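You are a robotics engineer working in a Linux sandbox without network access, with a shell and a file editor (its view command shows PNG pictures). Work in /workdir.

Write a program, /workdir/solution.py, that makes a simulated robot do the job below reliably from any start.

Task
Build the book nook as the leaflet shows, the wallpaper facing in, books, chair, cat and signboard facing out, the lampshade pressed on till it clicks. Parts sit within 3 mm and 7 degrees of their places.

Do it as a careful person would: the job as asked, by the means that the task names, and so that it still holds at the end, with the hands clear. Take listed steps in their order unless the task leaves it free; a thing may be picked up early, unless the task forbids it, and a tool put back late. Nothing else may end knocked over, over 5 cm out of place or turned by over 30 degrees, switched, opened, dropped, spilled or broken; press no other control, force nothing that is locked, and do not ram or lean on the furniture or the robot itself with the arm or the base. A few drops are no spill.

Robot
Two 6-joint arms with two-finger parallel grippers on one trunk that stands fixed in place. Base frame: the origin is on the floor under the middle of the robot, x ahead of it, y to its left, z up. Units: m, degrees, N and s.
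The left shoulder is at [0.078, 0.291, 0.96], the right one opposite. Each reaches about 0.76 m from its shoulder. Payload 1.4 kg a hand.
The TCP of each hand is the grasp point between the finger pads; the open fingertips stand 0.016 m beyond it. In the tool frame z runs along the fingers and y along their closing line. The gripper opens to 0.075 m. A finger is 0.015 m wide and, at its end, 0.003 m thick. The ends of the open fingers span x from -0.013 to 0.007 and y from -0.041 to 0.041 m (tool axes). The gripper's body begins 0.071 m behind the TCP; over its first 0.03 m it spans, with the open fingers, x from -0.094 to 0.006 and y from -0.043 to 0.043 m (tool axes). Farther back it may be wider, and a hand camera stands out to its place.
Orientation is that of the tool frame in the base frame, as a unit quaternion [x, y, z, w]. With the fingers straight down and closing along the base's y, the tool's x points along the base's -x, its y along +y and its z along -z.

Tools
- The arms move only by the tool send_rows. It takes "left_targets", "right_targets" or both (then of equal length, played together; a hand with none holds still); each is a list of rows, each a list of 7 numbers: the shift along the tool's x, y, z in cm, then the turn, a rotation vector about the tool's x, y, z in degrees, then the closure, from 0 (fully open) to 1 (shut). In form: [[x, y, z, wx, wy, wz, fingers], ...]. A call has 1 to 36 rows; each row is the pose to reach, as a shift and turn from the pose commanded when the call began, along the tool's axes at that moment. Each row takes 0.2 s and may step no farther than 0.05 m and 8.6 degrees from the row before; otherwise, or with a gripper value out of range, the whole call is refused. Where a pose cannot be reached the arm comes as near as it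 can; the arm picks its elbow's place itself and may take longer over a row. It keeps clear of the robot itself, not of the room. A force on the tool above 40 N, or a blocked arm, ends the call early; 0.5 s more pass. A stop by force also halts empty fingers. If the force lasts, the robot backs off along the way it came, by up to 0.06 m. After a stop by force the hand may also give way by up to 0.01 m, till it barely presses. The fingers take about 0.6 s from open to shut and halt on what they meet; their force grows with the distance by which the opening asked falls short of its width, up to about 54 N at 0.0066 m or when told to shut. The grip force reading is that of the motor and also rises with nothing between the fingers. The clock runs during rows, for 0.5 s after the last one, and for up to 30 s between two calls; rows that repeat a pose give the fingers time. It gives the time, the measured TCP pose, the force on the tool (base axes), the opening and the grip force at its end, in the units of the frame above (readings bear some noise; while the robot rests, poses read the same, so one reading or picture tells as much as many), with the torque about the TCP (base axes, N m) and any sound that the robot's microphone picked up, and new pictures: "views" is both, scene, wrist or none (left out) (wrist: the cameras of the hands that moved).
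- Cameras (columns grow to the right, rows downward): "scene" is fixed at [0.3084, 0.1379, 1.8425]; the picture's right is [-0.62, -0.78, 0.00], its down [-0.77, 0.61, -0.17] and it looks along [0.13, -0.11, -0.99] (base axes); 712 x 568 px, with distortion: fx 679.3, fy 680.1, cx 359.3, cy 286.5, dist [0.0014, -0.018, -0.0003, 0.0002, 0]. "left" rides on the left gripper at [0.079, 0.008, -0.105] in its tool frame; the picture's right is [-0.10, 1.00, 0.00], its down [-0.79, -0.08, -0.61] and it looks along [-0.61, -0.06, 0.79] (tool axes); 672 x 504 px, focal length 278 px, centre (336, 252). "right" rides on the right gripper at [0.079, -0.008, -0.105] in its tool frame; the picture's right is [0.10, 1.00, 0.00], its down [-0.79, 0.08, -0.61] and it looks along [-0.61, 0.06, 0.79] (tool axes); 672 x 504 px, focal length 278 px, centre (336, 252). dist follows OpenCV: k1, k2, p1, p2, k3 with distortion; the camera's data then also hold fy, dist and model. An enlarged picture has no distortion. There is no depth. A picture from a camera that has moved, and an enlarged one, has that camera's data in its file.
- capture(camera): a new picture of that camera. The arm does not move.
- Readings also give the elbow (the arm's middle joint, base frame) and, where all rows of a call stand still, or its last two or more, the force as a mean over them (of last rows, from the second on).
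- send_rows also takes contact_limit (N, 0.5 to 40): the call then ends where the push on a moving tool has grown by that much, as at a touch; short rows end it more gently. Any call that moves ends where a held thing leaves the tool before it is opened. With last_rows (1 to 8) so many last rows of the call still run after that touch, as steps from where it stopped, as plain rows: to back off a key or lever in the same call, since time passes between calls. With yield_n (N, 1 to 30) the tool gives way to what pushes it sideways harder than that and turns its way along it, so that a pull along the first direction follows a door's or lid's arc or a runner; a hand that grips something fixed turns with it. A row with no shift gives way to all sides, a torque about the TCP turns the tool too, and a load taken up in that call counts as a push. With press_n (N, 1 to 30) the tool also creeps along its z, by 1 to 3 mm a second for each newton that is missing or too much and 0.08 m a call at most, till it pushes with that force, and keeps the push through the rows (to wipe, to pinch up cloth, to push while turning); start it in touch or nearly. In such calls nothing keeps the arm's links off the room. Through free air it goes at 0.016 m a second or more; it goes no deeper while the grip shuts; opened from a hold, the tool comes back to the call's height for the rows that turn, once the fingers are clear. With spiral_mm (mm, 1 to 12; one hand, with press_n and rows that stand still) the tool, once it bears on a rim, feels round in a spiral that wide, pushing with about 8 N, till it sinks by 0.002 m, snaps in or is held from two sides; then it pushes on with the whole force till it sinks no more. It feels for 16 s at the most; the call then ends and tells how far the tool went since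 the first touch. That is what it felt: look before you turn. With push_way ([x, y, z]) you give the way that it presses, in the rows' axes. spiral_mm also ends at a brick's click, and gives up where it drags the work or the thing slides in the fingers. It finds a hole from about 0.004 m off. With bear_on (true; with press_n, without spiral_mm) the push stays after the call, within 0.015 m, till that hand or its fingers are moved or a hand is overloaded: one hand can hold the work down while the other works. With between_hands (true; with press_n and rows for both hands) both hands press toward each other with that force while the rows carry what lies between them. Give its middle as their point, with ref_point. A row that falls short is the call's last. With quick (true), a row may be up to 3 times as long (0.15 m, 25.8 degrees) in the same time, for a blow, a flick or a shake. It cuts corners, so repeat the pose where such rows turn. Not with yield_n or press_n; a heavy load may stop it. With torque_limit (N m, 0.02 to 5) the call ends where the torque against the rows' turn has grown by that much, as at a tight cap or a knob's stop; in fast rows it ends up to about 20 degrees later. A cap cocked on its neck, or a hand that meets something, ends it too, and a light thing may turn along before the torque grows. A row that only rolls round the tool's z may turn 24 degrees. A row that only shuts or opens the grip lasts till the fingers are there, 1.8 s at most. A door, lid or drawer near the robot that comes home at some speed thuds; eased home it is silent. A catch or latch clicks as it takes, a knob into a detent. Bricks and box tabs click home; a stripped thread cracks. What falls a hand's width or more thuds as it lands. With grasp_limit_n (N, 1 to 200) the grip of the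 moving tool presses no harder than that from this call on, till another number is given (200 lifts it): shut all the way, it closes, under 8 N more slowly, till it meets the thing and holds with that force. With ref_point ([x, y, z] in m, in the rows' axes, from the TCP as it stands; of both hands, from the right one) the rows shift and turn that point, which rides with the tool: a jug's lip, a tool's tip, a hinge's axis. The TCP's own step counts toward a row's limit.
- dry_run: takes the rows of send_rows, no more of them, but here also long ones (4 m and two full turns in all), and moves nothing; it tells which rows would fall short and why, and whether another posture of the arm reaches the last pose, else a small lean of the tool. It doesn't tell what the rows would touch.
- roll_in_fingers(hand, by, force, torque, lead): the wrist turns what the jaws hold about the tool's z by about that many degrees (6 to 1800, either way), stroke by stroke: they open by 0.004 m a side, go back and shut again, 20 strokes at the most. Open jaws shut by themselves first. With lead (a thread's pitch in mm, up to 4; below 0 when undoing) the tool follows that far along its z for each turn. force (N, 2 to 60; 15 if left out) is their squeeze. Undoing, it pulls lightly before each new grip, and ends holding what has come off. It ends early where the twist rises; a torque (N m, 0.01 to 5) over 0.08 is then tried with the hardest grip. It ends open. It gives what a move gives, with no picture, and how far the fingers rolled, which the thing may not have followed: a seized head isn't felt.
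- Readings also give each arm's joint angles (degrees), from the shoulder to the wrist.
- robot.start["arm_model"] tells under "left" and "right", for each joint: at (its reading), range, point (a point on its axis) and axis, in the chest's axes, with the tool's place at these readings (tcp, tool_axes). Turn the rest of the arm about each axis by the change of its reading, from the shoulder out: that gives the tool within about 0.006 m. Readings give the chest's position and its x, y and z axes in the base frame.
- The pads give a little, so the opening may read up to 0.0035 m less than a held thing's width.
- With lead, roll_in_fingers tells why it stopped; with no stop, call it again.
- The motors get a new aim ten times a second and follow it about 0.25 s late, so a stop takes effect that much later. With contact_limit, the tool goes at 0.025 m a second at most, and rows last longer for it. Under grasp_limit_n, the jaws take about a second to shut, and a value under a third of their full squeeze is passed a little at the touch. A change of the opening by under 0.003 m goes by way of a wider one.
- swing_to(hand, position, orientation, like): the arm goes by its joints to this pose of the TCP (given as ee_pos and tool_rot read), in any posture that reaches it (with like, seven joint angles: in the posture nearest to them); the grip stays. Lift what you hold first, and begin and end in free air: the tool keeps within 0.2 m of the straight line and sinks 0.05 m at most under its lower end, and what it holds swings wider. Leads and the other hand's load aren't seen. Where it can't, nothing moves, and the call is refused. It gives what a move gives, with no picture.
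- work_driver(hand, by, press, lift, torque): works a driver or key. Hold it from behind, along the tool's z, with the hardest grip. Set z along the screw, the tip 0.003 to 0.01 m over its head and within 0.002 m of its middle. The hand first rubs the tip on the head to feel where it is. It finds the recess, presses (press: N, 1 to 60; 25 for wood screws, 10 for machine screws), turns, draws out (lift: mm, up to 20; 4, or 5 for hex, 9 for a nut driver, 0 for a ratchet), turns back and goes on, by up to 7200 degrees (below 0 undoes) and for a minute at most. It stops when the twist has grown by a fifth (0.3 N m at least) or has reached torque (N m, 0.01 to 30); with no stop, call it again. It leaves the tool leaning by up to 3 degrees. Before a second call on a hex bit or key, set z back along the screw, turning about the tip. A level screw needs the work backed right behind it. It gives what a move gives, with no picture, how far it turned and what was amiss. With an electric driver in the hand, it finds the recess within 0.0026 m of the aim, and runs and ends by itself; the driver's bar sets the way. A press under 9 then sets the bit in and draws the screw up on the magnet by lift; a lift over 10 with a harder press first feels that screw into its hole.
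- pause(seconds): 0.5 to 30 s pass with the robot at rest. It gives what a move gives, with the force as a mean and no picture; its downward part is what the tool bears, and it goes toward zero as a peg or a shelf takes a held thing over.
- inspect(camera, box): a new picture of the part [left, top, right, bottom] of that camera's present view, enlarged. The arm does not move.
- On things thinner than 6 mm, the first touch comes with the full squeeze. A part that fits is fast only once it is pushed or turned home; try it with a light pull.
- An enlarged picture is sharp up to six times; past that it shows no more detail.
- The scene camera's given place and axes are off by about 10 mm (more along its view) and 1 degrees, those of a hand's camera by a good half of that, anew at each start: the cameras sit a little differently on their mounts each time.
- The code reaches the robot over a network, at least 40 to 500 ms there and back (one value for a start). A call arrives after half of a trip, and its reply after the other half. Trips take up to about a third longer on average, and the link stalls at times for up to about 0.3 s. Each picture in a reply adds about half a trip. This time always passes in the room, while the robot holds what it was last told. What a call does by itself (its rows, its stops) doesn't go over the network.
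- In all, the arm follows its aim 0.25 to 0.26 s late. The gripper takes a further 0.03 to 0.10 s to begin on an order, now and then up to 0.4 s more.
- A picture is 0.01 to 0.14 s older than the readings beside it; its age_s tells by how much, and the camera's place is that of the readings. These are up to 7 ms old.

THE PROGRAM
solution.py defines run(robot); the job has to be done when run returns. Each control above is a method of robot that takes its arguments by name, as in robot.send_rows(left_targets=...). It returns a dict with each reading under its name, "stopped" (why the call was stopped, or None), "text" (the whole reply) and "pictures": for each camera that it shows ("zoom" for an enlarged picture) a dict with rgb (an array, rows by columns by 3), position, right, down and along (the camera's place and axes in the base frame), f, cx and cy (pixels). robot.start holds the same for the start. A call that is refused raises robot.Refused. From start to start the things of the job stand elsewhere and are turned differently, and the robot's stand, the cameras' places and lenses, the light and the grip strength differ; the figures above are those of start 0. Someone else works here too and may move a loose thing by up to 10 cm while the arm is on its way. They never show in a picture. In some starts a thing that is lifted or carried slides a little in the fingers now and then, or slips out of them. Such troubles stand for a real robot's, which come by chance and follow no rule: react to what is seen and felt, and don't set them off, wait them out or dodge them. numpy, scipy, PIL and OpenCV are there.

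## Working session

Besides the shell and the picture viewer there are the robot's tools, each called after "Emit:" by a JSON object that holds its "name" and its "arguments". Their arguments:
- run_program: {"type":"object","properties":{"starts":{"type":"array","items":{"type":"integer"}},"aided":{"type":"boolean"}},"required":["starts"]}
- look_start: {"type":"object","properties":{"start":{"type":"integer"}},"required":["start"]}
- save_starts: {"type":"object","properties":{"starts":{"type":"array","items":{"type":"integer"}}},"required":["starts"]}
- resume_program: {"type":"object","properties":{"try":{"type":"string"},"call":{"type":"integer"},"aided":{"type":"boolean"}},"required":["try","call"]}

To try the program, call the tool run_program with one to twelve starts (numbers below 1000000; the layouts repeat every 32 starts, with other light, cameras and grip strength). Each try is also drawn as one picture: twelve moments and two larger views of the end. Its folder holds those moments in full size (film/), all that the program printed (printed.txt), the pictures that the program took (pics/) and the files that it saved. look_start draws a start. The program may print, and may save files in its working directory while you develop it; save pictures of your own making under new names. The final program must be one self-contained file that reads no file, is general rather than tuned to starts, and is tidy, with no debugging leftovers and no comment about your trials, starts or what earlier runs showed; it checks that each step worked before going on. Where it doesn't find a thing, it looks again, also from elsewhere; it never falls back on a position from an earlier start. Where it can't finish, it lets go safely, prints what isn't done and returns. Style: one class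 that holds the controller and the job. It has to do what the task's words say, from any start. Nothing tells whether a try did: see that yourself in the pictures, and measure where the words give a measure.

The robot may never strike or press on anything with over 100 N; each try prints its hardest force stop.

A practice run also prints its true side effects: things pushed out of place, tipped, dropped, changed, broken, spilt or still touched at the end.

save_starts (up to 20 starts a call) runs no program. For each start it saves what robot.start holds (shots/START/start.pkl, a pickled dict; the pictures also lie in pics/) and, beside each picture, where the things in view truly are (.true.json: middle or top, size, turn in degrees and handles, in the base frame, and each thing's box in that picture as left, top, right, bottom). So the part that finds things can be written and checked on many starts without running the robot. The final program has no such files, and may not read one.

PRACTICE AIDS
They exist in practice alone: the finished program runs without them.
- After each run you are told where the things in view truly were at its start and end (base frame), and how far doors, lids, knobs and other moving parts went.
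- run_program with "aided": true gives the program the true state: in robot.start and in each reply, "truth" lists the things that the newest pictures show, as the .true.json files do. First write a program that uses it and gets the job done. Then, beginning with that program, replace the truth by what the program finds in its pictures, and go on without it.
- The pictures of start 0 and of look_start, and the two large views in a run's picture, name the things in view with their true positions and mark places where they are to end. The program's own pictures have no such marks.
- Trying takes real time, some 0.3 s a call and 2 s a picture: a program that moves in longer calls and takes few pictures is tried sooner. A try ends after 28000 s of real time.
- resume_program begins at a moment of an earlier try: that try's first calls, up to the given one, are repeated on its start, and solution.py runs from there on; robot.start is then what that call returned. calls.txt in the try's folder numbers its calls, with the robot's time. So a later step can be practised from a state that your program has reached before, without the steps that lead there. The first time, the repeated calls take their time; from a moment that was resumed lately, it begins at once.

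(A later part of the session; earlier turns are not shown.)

```bash
cd /workdir && sed -n 800,1174p src/job.py
```

```text
    def hindrance(self, part):
        """A loose part that had better be moved before this one is taken, if there is one."""
        near = [one for one in self.parts if one is not part and not one.parent
                and math.dist(one.pose[:3, 3], part.pose[:3, 3]) < 0.25]
        fixed = self.bodies([part] + near)
        costs = self.hold_costs(part, part.pose, fixed)
        some = np.isfinite(costs)
        extras = np.array([self.hold_costs(part, part.pose, fixed + [one.body])[some] - costs[some] for one in near])
        if extras.size:
            extras = extras[:, np.argmin(costs[some] + np.minimum(extras, 4).sum(0))]
            options = [(self.take_cost(one), k) for k, one in enumerate(near) if extras[k] > 4]
            return near[min(options)[1]] if options else None

    def bring_out(self, part, limit=np.inf, waiting=()):
        """Takes a part to a handy spot if that costs less than this, or else a part that hinders it; tells whether it did."""
        other = self.take_cost(part) > DETOUR and self.hindrance(part)
        if other and other not in waiting and self.bring_out(other, waiting=[*waiting, part]):
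            return True
        cost, spot = self.choose_spot(part)
        if cost < limit:
            self.stow(part, spot)
        return cost < limit

    def stow(self, part, spot):
        _, arm, k = self.transfer(part, spot, self.bodies([part]), skewed=True)
        self.take(arm, part, k)
        self.lift(arm, part)
        angles = np.array([0, -13, 13, -26, 26])
        self.set_down(arm, around(spot, [0], [0], angles), np.abs(angles) / 13)
        part.mishaps[:] = 0

    def slide(self, board, handles, goal):
        """Slides the floor plate or a rack toward a pose, as far as one grip goes, by a handle that stands on it."""
        for goal in [blend(board.pose, goal, share) for share in (1, 0.8, 0.6, 0.4)]:
            cost, arm, k, handle = self.haul(board, handles, goal)
            if cost < np.inf:
                break
        self.slides, place, seated = self.slides + 1, handle.relative, handle.seated
        if cost == np.inf:
            raise Trouble(f"the {board.name} is out of reach")
        self.take(arm, handle, k)
        if handle is not board:
            board.put(arm, handle.relative @ inv(place), spread(2, 1, 1, 1))
        try:
            self.drag(arm, board, goal)
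        finally:
            board.hand_over(None)
            if handle is not board:
                handle.put(board, place, spread(0.4, 0.2, 1, 0.3))
            board.settle()
            self.let_go(arm, None if handle is board else board)
        handle.mishaps[:] = 0
        self.sight(arm, board)
        if seated:
            self.approve(arm, handle)

    def drag(self, arm, board, goal):
        """Draws a held board to a pose in stages, as long as its handle stays upright."""
        start, way = board.pose, to_vector(inv(board.pose) @ goal)
        stages = math.ceil(max(np.linalg.norm(way[:3]) / 0.045, abs(way[5]) / (18 * RAD), 1))
        for stage in range(1, stages + 3):
            self.push(arm, board, [(board.pose, 1), (blend(start, goal, min(stage / stages, 1)), 1)], step=0.006)
            self.relax(arm)
            board.loosen(spread(2, 1, 1.5, 2))
            view = self.picture(arm, self.outline(arm, board, arm.load))
            if not all(self.see(arm, view, thing, spread(15, 0, 4, 8)) for thing in dict.fromkeys((board, arm.load))):
                return
            if not is_off(board.pose, goal, 5, 3) or tilt_of(arm.load.pose) > 5 * RAD:
                return

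    # ------------------------------------------------------------ mounting

    def above(self, arm, place, height):
        """The held part's pose at a height on its way down to a place."""
        return arm.descent(place @ inv(arm.load.relative), place[:3, 3])(height) @ place

    def line_up(self, arm, part, place, height):
        """Brings the held part to a height above a place, coming down anew until it is close enough."""
        for attempt in range(3):
            if attempt:
                self.go(arm, self.above(arm, place(), height + 12 * MM) @ inv(part.relative))
            self.go(arm, self.above(arm, place(), height) @ inv(part.relative), 0.007)
            self.look(arm, part)
            miss = part.pose[:3, 3] - place()[:3, 3]
            if np.linalg.norm(miss[:2]) < 1.8 * MM and miss[2] > height - 3 * MM:
                return

    def onto_pegs(self, arm, part, seat):
        """Lowers a part over its pegs."""
        self.line_up(arm, part, seat, (PEG + 5) * MM)
        self.push(arm, part, [(self.above(arm, seat(), (PEG + 1.5) * MM), 0), (seat(), 0), (seat(), 3)])

    def into_slots(self, arm, part, seat):
        """Sets a plate down aslant just short of its slots, draws it across ever harder till it drops in, and rights it."""
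        side, foot = part.kind.outward, (0, 0, -TAB * MM)

        def at(*where):
            return seat() @ slanted(side, *where)

        def push(*stations, **manner):
            self.push(arm, part, stations, foot, 1.2 * MM, **manner)
            return apply(inv(seat()) @ part.pose, foot) * (1, side, 1) - foot

        self.line_up(arm, part, lambda: at(-2, TAB, 6), 5 * MM)
        push((self.above(arm, at(-2, TAB, 6), 1.5 * MM), 0), (at(-2, 8, 6), 1))
        across = side * seat()[:3, 1]
        for pull, swing in zip((0.7, 1.4, 2.1, 2.8, 3.5), itertools.cycle((2, -2))):
            if push((at(2, 8, 6, swing), pull * across - 1.5 * UP), yielding=across, onward=True)[1] > 6 * MM:
                return
            if push((at(2, 6, 6, -swing), 0.5 * across - 2.5 * UP), onward=True)[2] < 6.3 * MM:
                push((at(2, 1, 0, 1), 2), (at(0, 0, -0.5), 4), (at(0, 0, 0), 4), onward=True)
                return

    def onto_tabs(self, arm, part, seat):
        """Draws the low end of a slanting beam inward over one wall's tab, and then the other end over the other's.

        Outward the walls tip along with the beam. The one that leans more comes first, and is righted on the way.
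        """
        wall = max(map(self.things.get, part.kind.on), key=lambda wall: wall.leaning)
        side, out = np.sign(apply(inv(seat()), wall.pose[:3, 3])[0]), max(wall.leaning, 0) / MM

        def at(inward, height, slant):
            tab = apply(inv(seat()) @ wall.pose, (0, -wall.leaning, WALL * MM))[0]
            return seat() @ shift(tab - side * inward * MM, 0, height * MM) @ turn(1, side * slant * RAD) @ shift(-side * 75 * MM)

        self.line_up(arm, part, lambda: at(-out - 3, 8, 4), 5 * MM)
        self.push(arm, part, [(at(-out - 3, 5, 4), 1), (at(5, 4, 4), 1.5), (at(3, 2, 3), 1.5)], (side * 75 * MM, 0, 0), 1.2 * MM)
        for _ in range(3):
            self.push(arm, part, [(at(3, 2, 3.5), 0.5), (at(3, 2, 1), 1.5), (at(-6, 2, 0), 2), (at(2, 0, 0), 3), (at(0, 0, 0), 4)],
                      (-side * 25 * MM, 0, 0), 0.8 * MM)
            first, second = apply(inv(seat()) @ part.pose, [(side * 75 * MM, 0, 0), (-side * 75 * MM, 0, 0)])[:, 2]
            if first > 6 * MM or second < 4 * MM:
                return

    def click(self, arm):
        """Presses the lampshade harder and harder till it clicks, and tells whether it has."""
        seat = self.shade.pose
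        if not self.clicked:
            for force in (8, 12, 16, 20):
                self.push(arm, self.shade, [(seat, force)])
                if self.clicked:
                    break
            self.relax(arm)
        return self.clicked

    def short_of(self, arm, part, seat):
        """How far the held part is from a seat: above it, or beside it as the hand's camera sees it."""
        miss, sight = part.pose[:3, 3] - seat[:3, 3], unit(part.pose[:3, 3] - arm.camera[:3, 3])
        return max(miss[2], 0.85 * np.linalg.norm(np.cross(miss, sight)))

    def insert(self, arm, part, seat):
        """Works the held part into a seat, trying again a little aside; tells whether it has gone in."""
        beam = part.name.endswith("beam")
        turned = part.kind.turns[self.easiest(arm, seat() @ part.kind.turns)]
        way = self.into_slots if part.name in RACKED else self.onto_tabs if beam else self.onto_pegs
        before = shift(y=13 * MM * part.name.endswith("wall")) @ turned
        self.travel(arm, self.above(arm, seat() @ before, part.kind.depth + 17 * MM) @ inv(part.relative))
        seen = self.look(arm, part)
        for attempt, offset in enumerate((0, 0, 0, 1.5, -1.5, 0, 3, -3)):
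            if (attempt in (2, 5) or not attempt and not seen) and not self.leaving:
                self.watch(part)
            aside = shift(*offset * MM * unit(arm.pose[:3, int(beam)] * (1, 1, 0)))
            way(arm, part, lambda: aside @ seat() @ turned)
            self.relax(arm)
            self.floor.loosen(spread(0.4, 0, 0, 0.2))
            for wall in self.wobbly(self.floor):
                wall.put(self.floor, wall.kind.seat @ turn(0, -wall.leaning / (WALL * MM)), PLAY)
            self.look(arm, part)
            if self.short_of(arm, part, seat()) < 0.3 * part.kind.depth + (0.2 * attempt + 2.4 * (part is self.shade)) * MM:
                if part is not self.shade or self.click(arm):
                    return True
            self.go(arm, shift(z=16 * MM) @ arm.pose)
        self.go(arm, self.above(arm, seat() @ before, part.kind.depth + 17 * MM) @ inv(part.relative))
        return False

    def stands(self, part):
        """Whether a part can stand on the table by itself: no plate can, nor the shade once the lamp hangs on it."""
        return part.name not in RACKED and not (part is self.shade and self.clicked)

    def mount(self, arm, part):
        """Sets the held part into its seat and lets go of it. If it will not go in, it is put down to be taken anew."""
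        if not self.insert(arm, part, lambda: self.seat(part)):
            if self.stands(part):
                self.unsure |= {part.name} & set(SIDED)
                self.put_aside(arm)
            raise Trouble(f"the {part.name} does not go into its seat")
        self.let_go(arm, self.floor)
        self.approve(arm, part)

    def put_back(self, arm):
        """Returns a held plate, which cannot stand on the table, to its slots in the rack."""
        if arm.load and arm.load.name in RACKED:
            name, x, y = RACKED[arm.load.name]
            rack, self.leaving = self.things[name], True
            if not (rack.known and self.insert(arm, arm.load, lambda: rack.pose @ shift(x * MM, y * MM))):
                raise Trouble(f"the {arm.load.name} does not go into its rack")
            self.let_go(arm, rack)

    def put_aside(self, arm):
        if arm.load:
            spots, costs = self.spots(arm.load)
            lamp = arm.load.kind.seat[2, 3] if arm.load is self.shade and self.clicked else 0
            self.set_down(arm, shift(z=lamp) @ spots, costs)

    def right(self, wall):
        """Pushes the top of the leaning window wall upright with one finger; the other passes before the back beam."""
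        kind, gap = wall.kind, 0.06
        tools = self.seat(wall) @ shift(y=(PLY / 2 + 1.2) * MM - gap / 2, z=4 * MM) @ kind.holds
        back = shift(*self.seat(wall)[:3, 1] * (wall.leaning + 4 * MM))
        costs = room_costs(self.arms[0], back @ tools, np.full(len(tools), gap), self.bodies([wall]))[0]
        costs = costs + kind.costs + [reach_costs(arm, back, tools) for arm in self.arms]
        side, k = np.unravel_index(np.argmin(costs), costs.shape)
        self.rightings += 1
        if costs[side, k] < np.inf:
            arm, hold = self.arms[side], inv(self.seat(wall)) @ tools[k]
            self.travel(arm, shift(z=self.rise(tools[k], wall) + 9 * MM) @ back @ tools[k], gap)
            self.sight(arm, wall)
            for place in (back, np.eye(4), back, shift(z=self.rise(tools[k], wall) + 9 * MM) @ back):
                self.go(arm, place @ self.seat(wall) @ hold, 0.004)
            wall.loosen(PLAY)
            self.sight(arm, wall)

    def approve(self, arm, part):
        """Checks that a part has stayed in its seat, if need be in a second view from elsewhere."""
        free = bool(part.kind.symmetry)
        turned = min(part.kind.turns, key=lambda T: abs(yaw_of(inv(part.pose) @ self.seat(part) @ T)))
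        for again in (False, True):
            part.put(self.floor, inv(self.floor.pose) @ self.seat(part) @ turned, spread(0.5, 0.15, 0.5, 0.8 * free + 0.05))
            arm = again and self.face(part) or arm
            view = self.picture(arm, self.outline(arm, part), 90)
            self.see(arm, view, self.floor, spread(4, 0, 0, 2))
            seen = self.see(arm, view, part, spread(3, 3, 5, 5 * free), enough=0.5)
            miss = to_vector(inv(self.floor.pose @ part.kind.seat @ turned) @ part.pose)
            part.seated = seen and np.linalg.norm(miss[:3]) < 2.5 * MM and np.linalg.norm(miss[3:5 + free]) < 5 * RAD
            if part.seated:
                for wall in [self.things[name] for name in part.kind.on if name.endswith("wall")]:
                    wall.put(self.floor, wall.kind.seat, spread(0.2, 0.1, 0.1, 0.1))
                self.troubles = 0
                return
        raise Trouble(f"the {part.name} is not in its seat", None if seen else part)

    # ------------------------------------------------------------ the order of work

    def prepare(self):
        """One step toward having the floor plate in easy reach."""
        if self.site is None:
            self.home = self.rack.pose if self.home is None else self.home
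            self.site = self.choose_site()
            self.berth = self.choose_berth(self.with_load(self.rack)[1], self.site)[1] if self.with_load(self.rack)[1:] else self.home
        self.ready = not is_off(self.floor.pose, self.site, 12, 6) or self.slides >= MOST_SLIDES
        if self.ready:
            return
        options = [(*self.choose_spot(thing), thing) for thing in self.in_lane(self.site) if thing in self.parts]
        cost, spot, part = min(options, key=lambda option: option[0], default=(0, None, None))
        if not part:
            self.slide(self.floor, self.handles(), self.site)
            self.site = None
        elif cost < np.inf:
            self.stow(part, spot)
        elif not self.bring_out(part):
            raise Trouble("there is no room for the floor plate")

    def provide(self, part, urgent):
        """Moves a loose part or what hinders it, if it would be hard to mount when its turn comes; tells whether it did."""
        later = self.outlook(part, self.site)
        cost = self.transfer(part, self.site @ part.kind.seat, later)[0]
        if cost < DETOUR + 2:
            return False
        take_now, take_later = self.take_cost(part), self.hold_costs(part, part.pose, later).min()
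        if not urgent and take_later < min(take_now + 1.5, DETOUR):
            return False
        return self.bring_out(part, cost - 3) or take_later > DETOUR and self.shift_rack(part)

    def shift_rack(self, part):
        """Slides the wall rack if that makes this part easier to have, and tells whether it did."""
        if self.slides >= MOST_SLIDES or not self.with_load(self.rack)[1:]:
            return False
        berth = self.choose_berth(part, self.site, 8 if part.parent else 60)[1]
        if not is_off(self.rack.pose, berth, 8, 5):
            return False
        self.slide(self.rack, [self.things["clock wall"]], berth)
        return True

    def shift_nook(self):
        """Plans to slide the half-built nook if that makes the next parts easier to mount, and tells whether it does."""
        if self.handles() and self.slides < MOST_SLIDES:
            self.site = self.choose_site()
            self.ready = not is_off(self.floor.pose, self.site, 12, 6)
        return not self.ready

    def askew(self):
        wall = self.things["window wall"]
        return wall.seated and wall.leaning > 3.5 * MM and self.rightings < MOST_RIGHTINGS

    def step(self):
        """Does the next thing that has to be done."""
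        part = next((part for part in self.parts if not part.seated), None)
        for one in [self.floor] + self.parts:
            if not one.known:
                raise Trouble(f"the {one.name} cannot be found")
        for arm in self.arms:
            if arm.load:
                keep_on = arm.load is part and self.ready and (self.troubles % 3 or not self.stands(part))
                return self.mount(arm, part) if keep_on else self.put_aside(arm)
        if self.askew():
            return self.right(self.things["window wall"])
        if self.unsure:
            return self.examine(self.things[min(self.unsure)])
        if not self.ready:
            return self.prepare()
        self.site = self.floor.pose
        if any(self.provide(one, one is part) for one in self.parts if not one.parent):
            return None
        cost, arm, k = self.transfer(part, self.seat(part), self.bodies([part]))
        astray = part.name == "clock wall" and is_off(self.rack.pose, self.home, 44, 26)
        if part.parent is self.rack and (astray or cost > DETOUR) and self.shift_rack(part):
            return None
        if cost > 2 * DETOUR and self.shift_nook():
            return None
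        if cost == np.inf:
            raise Trouble(f"the {part.name} is out of reach")
        self.take(arm, part, k)
        self.lift(arm, part)
        self.mount(arm, part)

    def recover(self):
        """Backs off after a trouble and finds out how things stand."""
        for thing in self.lost:
            if thing.known:
                thing.hand_over(None)
        for arm in self.arms:
            arm.load = None if arm.load in self.lost else arm.load
            if not arm.parked:
                self.go(arm, shift(z=20 * MM) @ arm.pose)
        self.review()

    def work(self):
        """Goes on step by step till all parts sit, or till troubles keep coming with no headway."""
        troubled = False
        for _ in range(MOST_STEPS):
            if self.troubles > MOST_TROUBLES or all(part.seated for part in self.parts) and not self.askew():
                return
            try:
                if troubled:
                    self.recover()
                troubled = False
                self.step()
            except self.setbacks as trouble:
                print("Trouble:", trouble)
                self.troubles, troubled = self.troubles + 1, True
                self.lost |= {getattr(trouble, "lost", None)} - {None}

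    def finish(self):
        """Sets down what a hand still holds, takes both hands clear and tells how far the job has got."""
        for arm, action in itertools.product(self.arms, (self.put_back, self.put_aside, self.park)):
            arm.load = None if arm.load in self.lost else arm.load
            try:
                action(arm)
            except self.setbacks as trouble:
                print("Trouble:", trouble)
        left = [part.name for part in self.parts if not part.seated]
        print(f"Not done: {', '.join(left)}." if left else "The book nook is built.")

    def build(self):
        try:
            self.get_to_know()
            self.work()
        except self.setbacks as trouble:
            print("Trouble:", trouble)
        self.finish()


def run(robot):
    BookNook(robot).build()
```

```bash
cd /workdir && cat src/arm.py src/room.py
```

```text
# ---------------------------------------------------------------- the arms

SHOULDER, UPPER, FOREARM, FOREARM_RISE, WRIST = 0.02, 0.264, 0.245, 0.06, 0.0737
HAND = np.array([0.044, 0, 0.1666])
OPEN = 0.075
STIFFNESS = np.array([80, 80, 80, 10, 10, 10])
SLOP, DRIFT = np.array([0.1, 0.04, 0.04, 0.04, 0.1, 0.1]) * RAD, np.full(6, 0.16 * RAD)
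ROW = np.array([100, 100, 100, 1 / RAD, 1 / RAD, 1 / RAD])


def eased(count):
    """Shares of a way that begins and ends slowly."""
    shares = np.arange(1, count + 1) / count
    return shares - 0.45 * np.sin(2 * math.pi * shares) / (2 * math.pi)


def lasting(steps):
    """The shares of two errors of the joints that outlast these steps: one goes with the posture, one with any move."""
    most = np.abs(steps).max(-1, keepdims=True) * np.ones(6)
    return np.exp(-(most / (25 * RAD)) ** 2), np.exp(-np.abs(steps) / (2 * RAD) - np.minimum(0.1, most / (2 * RAD)))


def finger_shape(gap):
    """The two fingers as the hand's camera sees them, in the tool frame."""
    levels = [(16, -5.6, -0.4, 2.2), (-9.5, -27.3, 0.2, 6.9), (-42, -59.6, 2.9, 20.2)]
    rings = [np.array([(x, gap / MM / 2 + y, z) for x in (back, 6.5) for y in ys]) for z, back, *ys in levels]
    shape = Shape([Solid(np.r_[a, b] * (1, side, 1), BLACK) for side in (-1, 1) for a, b in zip(rings, rings[1:])])
    real = shape.edges[:, :2, 2].max(1) - np.minimum(shape.edges[:, :2, 2].min(1), 0) > 5 * MM
    shape.edges, shape.crease = shape.edges[real], np.zeros(real.sum(), bool)
    return shape


PALM = Shape([box((-97, 8), (-66, 66), (-88, -43), BLACK, False),
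              lathe([(30, -197), (30, -88)], UNKNOWN, (-44, 0), 8, False),
              box((-125, -15), (-30, 30), (-197, -137), UNKNOWN, False)])


class Arm:
    """What is known of an arm: its kinematics, its readings, the pose it was told and the pose it is believed to have."""

    def __init__(self, start, side, belief):
        self.side, self.belief = side, belief
        left = side == "left"
        self.signs = np.array([-1, 1, 1, 1, -1, -1.0]) if left else np.ones(6)
        self.base = np.array([0.06, 0.3 if left else -0.3, 0.96])
        ends = np.array(start["arm_model"][side]["range"]).T
        self.limits = np.sort([self.own_angles(end) for end in ends], axis=0)
        self.keys = [side + " joints", side + " drift", side + " slop"]
        self.eye_keys = self.keys + [side + " eye"]
        self.forget()
        self.angles = self.own_angles(start[side + "_joint angles"])
        self.slack, self.closure, self.load, self.held_gap = np.zeros(3), 0.0, None, 0.0
        self.pressing, self.adrift = None, False
        self.rest = np.array([0.045, 0.535, 1.02, 94 * RAD, 0.05]) * ((1, 1, 1, 1, 1) if left else (1, -1, 1, -1, 1))
        self.lag, self.friction = np.array([(0, -0.12, -0.13, 0.06, 0, 0), (0.29, 0.85, 0.55, 0.47, 0.47, 0.37)]) * RAD
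        self.note(start)
        self.aim, self.lens, self.balance = self.forward(self.angles), View(start["pictures"][side]), None
        self.mount = inv(self.aim) @ self.lens.given

    def forget(self):
        """Back to what is known beforehand of the joints' offsets, sag and backlash and of the camera's mount."""
        self.belief.reset(self.side + " joints", np.r_[np.full(6, 2 * RAD), np.full(3, 0.03), np.full(3, 0.15 * RAD),
                                                       np.full(3, 0.5 * MM)])
        self.belief.reset(self.side + " drift", DRIFT)
        self.belief.reset(self.side + " slop", SLOP)
        self.belief.reset(self.side + " eye", spread(6, 6, 0.6, 0.6))

    def own_angles(self, reading):
        return (np.array(reading)[[0, 1, 3, 4, 5, 6]] - (0, 0, 0, 0, 90, 0)) * RAD * self.signs

    def forward(self, q):
        pitches = np.cumsum(q[1:4])
        s, c = np.sin(pitches), np.cos(pitches)
        out = SHOULDER + UPPER * s[0] + FOREARM * s[1] - FOREARM_RISE * c[1] + WRIST * s[2]
        up = UPPER * c[0] + FOREARM * c[1] + FOREARM_RISE * s[1] + WRIST * c[2]
        T = turn(2, q[0]) @ turn(1, pitches[2]) @ turn(0, q[4]) @ turn(2, q[5])
        T[:3, 3] = self.base + (out * math.cos(q[0]), out * math.sin(q[0]), up) + T[:3, :3] @ HAND
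        return T

    def solve(self, poses):
        """Joint angles for one or many poses, and the room that is left: to the joints' ends and to full stretch."""
        R = poses[..., :3, :3]
        wrist = poses[..., :3, 3] - R @ HAND - self.base
        azimuth = np.arctan2(wrist[..., 1], wrist[..., 0])
        c, s = np.cos(azimuth)[..., None], np.sin(azimuth)[..., None]
        out, side = c * R[..., 0, :] + s * R[..., 1, :], c * R[..., 1, :] - s * R[..., 0, :]
        pitch = np.arctan2(out[..., 2], R[..., 2, 2]) % (2 * math.pi)
        r = np.hypot(wrist[..., 0], wrist[..., 1]) - SHOULDER - WRIST * np.sin(pitch)
        h = wrist[..., 2] - WRIST * np.cos(pitch)
        lower = math.hypot(FOREARM, FOREARM_RISE)
        bend = np.arccos(np.clip((r * r + h * h - UPPER ** 2 - lower ** 2) / (2 * UPPER * lower), -1, 1))
        shoulder = np.arctan2(r, h) - np.arctan2(lower * np.sin(bend), UPPER + lower * np.cos(bend))
        elbow = bend + math.atan2(FOREARM_RISE, FOREARM)
        q = np.stack([azimuth, shoulder, elbow, pitch - shoulder - elbow, -np.arcsin(np.clip(side[..., 2], -1, 1)),
                      np.arctan2(side[..., 0], side[..., 1])], -1)
        return q, np.minimum(q - self.limits[0], self.limits[1] - q).min(-1), UPPER + lower - np.hypot(r, h)

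    def error(self, q):
        """How far the links stand from the motors' readings, by the joints' offsets and their sag."""
        values = self.belief[self.side + " joints"]
        fore = q[..., 1] + q[..., 2]
        wrist = 0.1 * np.sin(fore + q[..., 3])
        elbow = wrist + 1.6 * (FOREARM * np.sin(fore) - FOREARM_RISE * np.cos(fore))
        none = np.zeros_like(fore)
        sag = np.stack([none, elbow + 0.69 * np.sin(q[..., 1]), elbow, wrist, none, none], -1)
        return values[:6] + sag * np.r_[0, values[6:9], 0, 0]

    @property
    def pose(self):
        values = self.belief[self.side + " joints"]
        q = self.angles + self.error(self.angles) + self.belief[self.side + " drift"] + self.belief[self.side + " slop"]
        q[[0, 4, 5]] += values[9:12] * self.slack
        T = self.forward(q)
        T[:3, 3] += values[12:]
        return T

    @property
    def camera(self):
        return self.pose @ self.mount @ from_vector(self.belief[self.side + " eye"])

    @property
    def bodies(self):
        at = self.pose
        return [Body(finger_shape(self.gap), at), Body(PALM, at)]

    @property
    def parked(self):
        return math.dist(self.pose[:3, 3], self.rest[:3]) < 0.06

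    @property
    def fence(self):
        """A tall body around the whole arm and onward, seen from above."""
        out = turn(2, self.angles[0])[:3, :3]
        links = self.base + np.array([(x, y, 0) for x in (0, 0.9) for y in (-0.06, 0.06)]) @ out.T
        points = np.r_[links, apply(self.pose, np.r_[palm_cloud(0.03), finger_cloud(0.03)])][:, :2] / MM
        outline = points[ConvexHull(points).vertices]
        return Body(Shape([Solid([(x, y, z) for x, y in outline for z in (700, 1500)], UNKNOWN, False)]), np.eye(4))

    def motor_angles(self, poses):
        """The readings at which the tool will truly have these poses, if it goes there from where it is."""
        values, drift, slop = (self.belief[key] for key in self.keys)
        q = self.solve(shift(*-values[12:]) @ poses)[0]
        q = q - self.error(q - self.error(q))
        drift_kept, slop_kept = lasting(q - self.angles)
        q -= drift * drift_kept + slop * slop_kept
        step = (q - self.angles)[..., [0, 4, 5]] - values[9:12] * self.slack
        q[..., [0, 4, 5]] -= values[9:12] * np.clip(self.slack + step / (0.1 * RAD), -1, 1)
        return q

    def note(self, reply):
        """Takes the readings of a reply."""
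        self.gap = reply[self.side + "_finger_gap"]
        tool = pose(Rotation.from_quat(reply[self.side + "_tool_rot"]).as_matrix(), reply[self.side + "_ee_pos"])
        angles = self.solve(tool)[0]
        step, self.angles = angles - self.angles, angles
        self.slack = np.clip(self.slack + step[[0, 4, 5]] / (0.1 * RAD), -1, 1)
        for key, kept, size in zip(self.keys[1:], lasting(step), (DRIFT, SLOP)):
            self.belief.fade(key, kept, size * np.sqrt(1 - kept ** 2))

    def lead(self, q, coming_from):
        """By how much the joints' aims must lead on the way to these angles, for their friction."""
        return self.lag + self.friction * np.clip((q - coming_from) / (0.12 * RAD), -1, 1)

    def bend(self, q, force, point):
        """By how much more they must lead to push with this force, at a point given in the tool's frame."""
        slope = [(apply(self.forward(q + 1e-5 * way), point) - apply(self.forward(q), point)) / 1e-5 for way in np.eye(6)]
        return np.array(slope) @ force / STIFFNESS

    def learn_lag(self, coming_from):
        """After a move through free air, the joints that went far tell how much they trail their aim."""
        way = self.angles - coming_from
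        miss = (self.solve(self.aim)[0] - self.angles - self.lag - self.friction * np.sign(way))
        miss = np.where(np.abs(way) > 0.5 * RAD, np.clip(miss, -RAD, RAD), 0)
        self.lag = np.clip(self.lag + 0.04 * miss, -0.8 * RAD, 0.8 * RAD)
        self.friction = np.clip(self.friction + 0.04 * miss * np.sign(way), 0.1 * RAD, 1.2 * RAD)

    def descent(self, tool, point):
        """A function of the height: the motion up from this pose along which no lifting joint comes to stick.

        To that end the hand pitches a little, about a point that rises straight.
        """
        out = turn(2, self.solve(tool)[0][0])[:3, 0]

        def raised(rate, height):
            return shift(*point + height * UP) @ from_vector(np.r_[0, 0, 0, rate * height * np.cross(UP, out)]) @ shift(*-point)

        rates = np.linspace(-0.2, 0.2, 17) * RAD / MM
        here, aside, *above = self.solve(np.array([np.eye(4), shift(*out * MM)] + [raised(rate, 6 * MM) for rate in rates]) @ tool)[0]
        moving = (np.abs(above - here) / (np.abs(aside - here) + 0.15 * RAD))[:, 1:4].min(1)
        return functools.partial(raised, rates[np.argmax(np.minimum(moving, 2.5) - 3 * np.abs(rates) * MM / RAD)])


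class SceneCamera:
    """What is known of the fixed camera."""

    def __init__(self, start, belief):
        self.side, self.belief, self.eye_keys = "scene", belief, ["scene eye"]
        self.lens, self.balance = View(start["pictures"]["scene"]), None
        self.forget()

    def forget(self):
        self.belief.reset("scene eye", spread(10, 16, 1, 1))

    @property
    def camera(self):
        return self.lens.given @ from_vector(self.belief["scene eye"])


# ---------------------------------------------------------------- free room and ways through it

MARGINS = np.array([1.5, 3, 5, 8, 12, 19, 30]) * MM
CELL, MAP_CORNER, MAP_SIZE = 1.5 * MM, np.array([0.05, -0.78]), (680, 1100)


def grid(*ranges, pitch=8.0):
    """Points on the outside of a box, given in mm."""
    ticks = [np.linspace(a, b, int(math.ceil((b - a) / pitch)) + 1) for a, b in ranges]
    points = np.stack(np.meshgrid(*ticks), -1).reshape(-1, 3)
    return points[((points == points.min(0)) | (points == points.max(0))).any(1)] * MM


@functools.lru_cache(64)
def finger_cloud(gap):
    slices = []
    for z in np.r_[16:-10:-4, -12:-52:-7]:
        back, thick = np.interp(-z, (-16, 0, 40, 50), (-6, -18, -60, -95)), np.interp(-z, (-16, 10, 50), (3, 7.5, 24))
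        slices.append(grid((back, 7), (gap / MM / 2, gap / MM / 2 + thick), (z, z), pitch=5 if z > -10 else 9))
    return np.concatenate([part * (1, side, 1) for part in slices for side in (-1, 1)])


@functools.lru_cache(64)
def palm_cloud(gap):
    wide, around = gap / MM / 2 + 28, np.arange(40) * math.pi / 20
    wrist = [np.c_[r * np.cos(around) - 44, r * np.sin(around), np.full(40, z)] * MM
             for r, z in ((30, -110), (45, -137), (80, -140), (70, -195))]
    return np.concatenate([grid((-97, 7), (-wide, wide), (-50, -50), pitch=9), grid((-97, 7), (-48, 48), (-88, -62), pitch=13),
                           grid((7, 67), (-10, 10), (-122, -108), pitch=14),
                           grid((67, 95), (-22, 22), (-122, -99), pitch=10), *wrist])


class Room:
    """Maps of how high the things reach, each grown by one of the margins."""

    def __init__(self, bodies, ground=0.0):
        pieces = [apply(body.pose, solid.points) for body in bodies for solid in body.shape.bulk]
        pieces = [(points[:, 2].max(), cv2.convexHull(np.int32(np.round((points[:, 1::-1] - MAP_CORNER[::-1]) / CELL * 8))))
                  for points in pieces if points[:, 2].max() > ground]
        self.maps = np.empty((len(MARGINS), *MAP_SIZE), np.int16)
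        for heights, margin in zip(self.maps, MARGINS):
            heights[:] = round((ground + margin) * 1e4)
            for top, outline in sorted(pieces, key=lambda piece: piece[0]):
                cv2.fillConvexPoly(heights, outline, round((top + margin) * 1e4), shift=3)
                cv2.polylines(heights, [outline], True, round((top + margin) * 1e4), round(2 * margin / CELL), shift=3)

    def lift(self, poses, cloud, levels):
        """By how much each pose must rise for these points, carried by it, to keep the margin of this number."""
        result, levels = np.zeros(len(poses)), np.broadcast_to(levels, len(poses)).astype(np.int32)
        for first in range(0, len(poses), 60):
            some = slice(first, first + 60)
            rows = np.float32(poses[some, :3].transpose(1, 0, 2))
            x, y, z = rows.reshape(-1, 4).dot(np.float32(np.c_[cloud, np.ones(len(cloud))].T)).reshape(3, -1, len(cloud))
            i, j = (np.clip((v - corner) / CELL + 0.5, 0, size - 1).astype(np.int32)
                    for v, corner, size in zip((x, y), MAP_CORNER.tolist(), MAP_SIZE))
            tops = self.maps.ravel()[(levels[some, None] * MAP_SIZE[0] + i) * MAP_SIZE[1] + j]
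            result[some] = (tops * np.float32(1e-4) - z).max(1)
        return result

    def clearance(self, poses, cloud):
        """For each pose, the widest margin by which these points keep clear."""
        kept = np.zeros(len(poses), int)
        for step in (4, 2, 1):
            kept += step * (self.lift(poses, cloud, kept + step - 1) < 0)
        return np.r_[0, MARGINS][kept]

    def in_sight(self, eyes, points, short=8 * MM):
        """Whether the lines from the eyes are free up to a little short of the points."""
        eyes, points = np.broadcast_arrays(eyes, points)
        lines = np.zeros((len(eyes), 4, 4))
        lines[:, :3, 3] = points + short * unit(eyes - points)
        lines[:, :3, 0] = eyes - lines[:, :3, 3]
        return self.lift(lines, np.outer(np.linspace(0, 1, 50) ** 2, (1, 0, 0)), 0) < 0


def poses_of(states):
    """Tool poses from rows of x, y, z, heading and lean."""
    x, y, z, heading, lean = np.moveaxis(np.asarray(states, float), -1, 0)
    ch, sh, cl, sl, none = np.cos(heading), np.sin(heading), np.cos(lean), np.sin(lean), 0 * x
    rows = [(-ch * cl, -sh, ch * sl, x), (-sh * cl, ch, sh * sl, y), (-sl, none, -cl, z), (none, none, none, none + 1)]
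    return np.stack([np.stack(row, -1) for row in rows], -2)


def state_of(T, arm):
    """The reverse, with the heading counted the way that this arm's wrist can turn."""
    azimuth = math.atan2(*(T[1::-1, 3] - arm.base[1::-1]))
    return np.r_[T[:3, 3], azimuth + wrap(math.atan2(-T[0, 1], T[1, 1]) - azimuth), math.atan2(-T[2, 0], -T[2, 2])]


LEVEL_SCALE = np.array([1, 1, 0, 0.12, 0.2])


def arch(along, heights):
    """The lowest bow that stays above these heights."""
    points = np.r_[np.c_[along, heights], [(along[0], -1), (along[-1], -1)]]
    top = np.sort([k for k in ConvexHull(points).vertices if k < len(along)])
    return np.interp(along, along[top], heights[top])


def find_way(arm, room, cloud, start, goal):
    """States of the tool, one for each row, on a way that keeps well clear of all things; None if there is none."""
    ends, random = np.array([start, goal]), np.random.default_rng(0)
    own = room.clearance(poses_of(ends), cloud)
    own[own == 0] = -3 * MM
    _, own_joints, own_stretch = arm.solve(poses_of(ends))

    def length(a, b):
        return np.linalg.norm((b - a) * LEVEL_SCALE, axis=-1)

    def reachable(states):
        _, joints, stretch = arm.solve(poses_of(states))
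        return (joints > min(3 * RAD, own_joints.min() - 0.5 * RAD)) & (stretch > min(4 * MM, own_stretch.min() - MM))

    def needed(states, margin):
        wanted = np.minimum(margin, (own + 0.7 * length(states[:, None], ends)).min(1))
        levels = np.searchsorted(MARGINS, wanted + 1e-6) - 1
        return (states[:, 2] + room.lift(poses_of(states), cloud, np.maximum(levels, 0))) * (levels >= 0)

    def course(a, b, margin):
        states = np.linspace(a, b, int(length(a, b) / (0.5 * margin)) + 2)
        out = np.array([a, b])[:, :2] - arm.base[:2]
        radius, azimuth = (np.linspace(*pair, len(states)) for pair in (np.hypot(*out.T), np.arctan2(*out.T[::-1])))
        states[:, :2] = arm.base[:2] + radius[:, None] * np.c_[np.cos(azimuth), np.sin(azimuth)]
        along = np.cumsum(np.r_[0, length(states[:-1], states[1:]) + 1e-6])
        states[:, 2] = arch(along, np.maximum(states[:, 2], ndimage.maximum_filter1d(needed(states, margin), 3)))
        return states if reachable(states).all() else None

    steps = [(far * math.cos(end[3] + a), far * math.sin(end[3] + a), 0, 0, 0) + end for end in ends
             for a in np.arange(8) * math.pi / 4 for far in (0.05, 0.11, 0.18)]
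    between = start + random.random((150, 1)) * (goal - start)
    between[:, :2] += (arm.base[:2] - between[:, :2]) * random.uniform(-0.3, 0.55, (150, 1))
    between += random.normal(size=(150, 5)) * (0.04, 0.04, 0, 0.3, 0.25)
    for margin in MARGINS[:1:-1]:
        legs = [course(start, goal, margin)]
        if legs[0] is None:
            nodes = np.r_[steps, between]
            nodes[:, 2] = np.maximum(nodes[:, 2], needed(nodes, margin))
            nodes = nodes[reachable(nodes)]
            nodes = nodes[np.argsort(length(start, nodes) + length(nodes, goal))]
            legs = join(nodes, ends, functools.partial(course, margin=margin), length)
        if legs:
            return paced(np.concatenate([[start], *legs, [goal]]), room, cloud)
    return None


def join(nodes, ends, course, length):
    """Legs from one end to the other by way of one node, or else of two."""
    firsts, lasts = [], []
    for node in nodes:
        first, last = course(ends[0], node), course(node, ends[1])
        if first is not None and last is not None:
            return [first, last]
        firsts += [] if first is None else [first]
        lasts += [] if last is None else [last]
    pairs = sorted(itertools.product(firsts, lasts),
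                   key=lambda pair: sum(length(*leg) for leg in itertools.pairwise((ends[0], pair[0][-1], pair[1][0], ends[1]))))
    for first, last in pairs[:250]:
        middle = course(first[-1], last[0])
        if middle is not None:
            return [first, middle, last]
    return None


def paced(states, room, cloud):
    """One state for each row: slow at the ends, at sharp corners and where there is little room."""
    steps = np.diff(states, axis=0) * (1, 1, 1, 0.27, 0.27)
    keep = np.linalg.norm(steps, axis=1) > 1e-5
    states, steps = states[np.r_[True, keep]], steps[keep]
    along = np.cumsum(np.r_[0, np.linalg.norm(steps, axis=1)])
    straight = np.r_[-1, (unit(steps[1:]) * unit(steps[:-1])).sum(1), -1][:len(along)]

    def at(places):
        return np.stack([np.interp(places, along, column) for column in states.T], -1)

    places, rows = np.r_[along, np.arange(0, along[-1], 8 * MM)], [0.0]
    limits = 5 * MM + room.clearance(poses_of(at(places)), cloud)
    limits[:len(along)] *= np.maximum(straight, 5 * MM / limits[:len(along)])
    while rows[-1] < along[-1]:
        rows.append(rows[-1] + np.sqrt(limits ** 2 + 8 * MM * np.abs(places - rows[-1])).min())
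    return at(np.array(rows[1:] or [1.0]) * along[-1] / max(rows[-1], 1e-9))


def ramp(value, least, plenty):
    """A cost that is 0 where there is plenty, 2 at the least that will do and endless below."""
    return np.where(value < least, np.inf, 2 * (np.maximum(plenty - value, 0) / (plenty - least)) ** 2)


def reach_costs(arm, places, holds, path=LIFT):
    """How hard it is for an arm to take a thing at these places, and with these holds, through the poses of a path."""
    costs = []
    for step in path:
        q, joints, stretch = arm.solve(places @ step @ holds)
        costs.append(ramp(joints, 4 * RAD, 14 * RAD) + ramp(stretch, 3 * MM, 30 * MM)
                     + 0.3 * np.abs(q[..., 4]) + 0.15 * np.abs(q[..., 5]))
    return np.max(costs, 0)


def room_costs(arm, tools, gaps, others, *gripped):
    """How hard it is to have the hand at these poses, and by how much the fingers keep clear of the other bodies."""
    room, whole = Room(others), Room(others + list(gripped), TABLE_Z)
    fingers, palm = np.zeros(len(tools)), np.zeros(len(tools))
    for gap in np.unique(gaps):
        fingers[gaps == gap] = room.clearance(shift(z=4 * MM) @ tools[gaps == gap], finger_cloud(gap))
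        palm[gaps == gap] = whole.clearance(tools[gaps == gap], palm_cloud(gap))
    seen = room.in_sight((tools @ arm.mount)[:, :3, 3], tools[:, :3, 3])
    return 2 * ramp(fingers, 1.4 * MM, 9 * MM) + 1.5 * ramp(palm, 2.9 * MM, 14 * MM) + 2.0 * ~seen, fingers


def drag_costs(ways):
    """How hard it is to draw a rack these ways by a wall in it, which gives way to a pull along its length."""
    x, y, *_, angle = ways.T
    along = np.maximum(np.abs(x), np.abs(x * np.cos(angle) + y * np.sin(angle)))
    return ramp(-along / np.linalg.norm([x, y, 0.09 * angle + 1e-9], axis=0), -0.65, -0.3)


def cheapest(costs, *additions):
    """The number of the least cost, once these functions are added, which are called only while more than 1 may be gained."""
    costs, stages = np.array(costs, float), np.zeros(len(costs), int)
    while stages[k := np.argmin(costs)] < len(additions) and costs[k] < np.inf:
        costs[k] += additions[stages[k]](k) - 1
        stages[k] += 1
        if np.count_nonzero(stages > 1) > 40:
            costs[stages <= 1] = np.inf
    return k


def corners_at(poses, shape):
    return np.einsum("nij,kj->nki", poses[:, :3, :3], shape.corners) + poses[:, None, :3, 3]


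def around(at, xs, ys, angles):
    """Poses that are shifted and turned from this one, by millimetres and degrees."""
    return np.array([shift(x * MM, y * MM) @ at @ turn(2, angle * RAD) for x in xs for y in ys for angle in angles])


def footprint(*bodies):
    return cv2.convexHull(np.float32(np.concatenate([apply(body.pose, body.shape.corners)[:, :2] for body in bodies])))[:, 0]


def distance_between(one, two):
    """The widest gap along any side of two convex outlines; it is below 0 where they overlap."""
    gaps = []
    for a, b in ((one, two), (two, one)):
        normals = unit((np.roll(a, -1, 0) - a)[:, ::-1] * (1, -1))
        gaps.append(((b @ normals.T).min(0) - (a @ normals.T).max(0)).max())
    return max(gaps)
```

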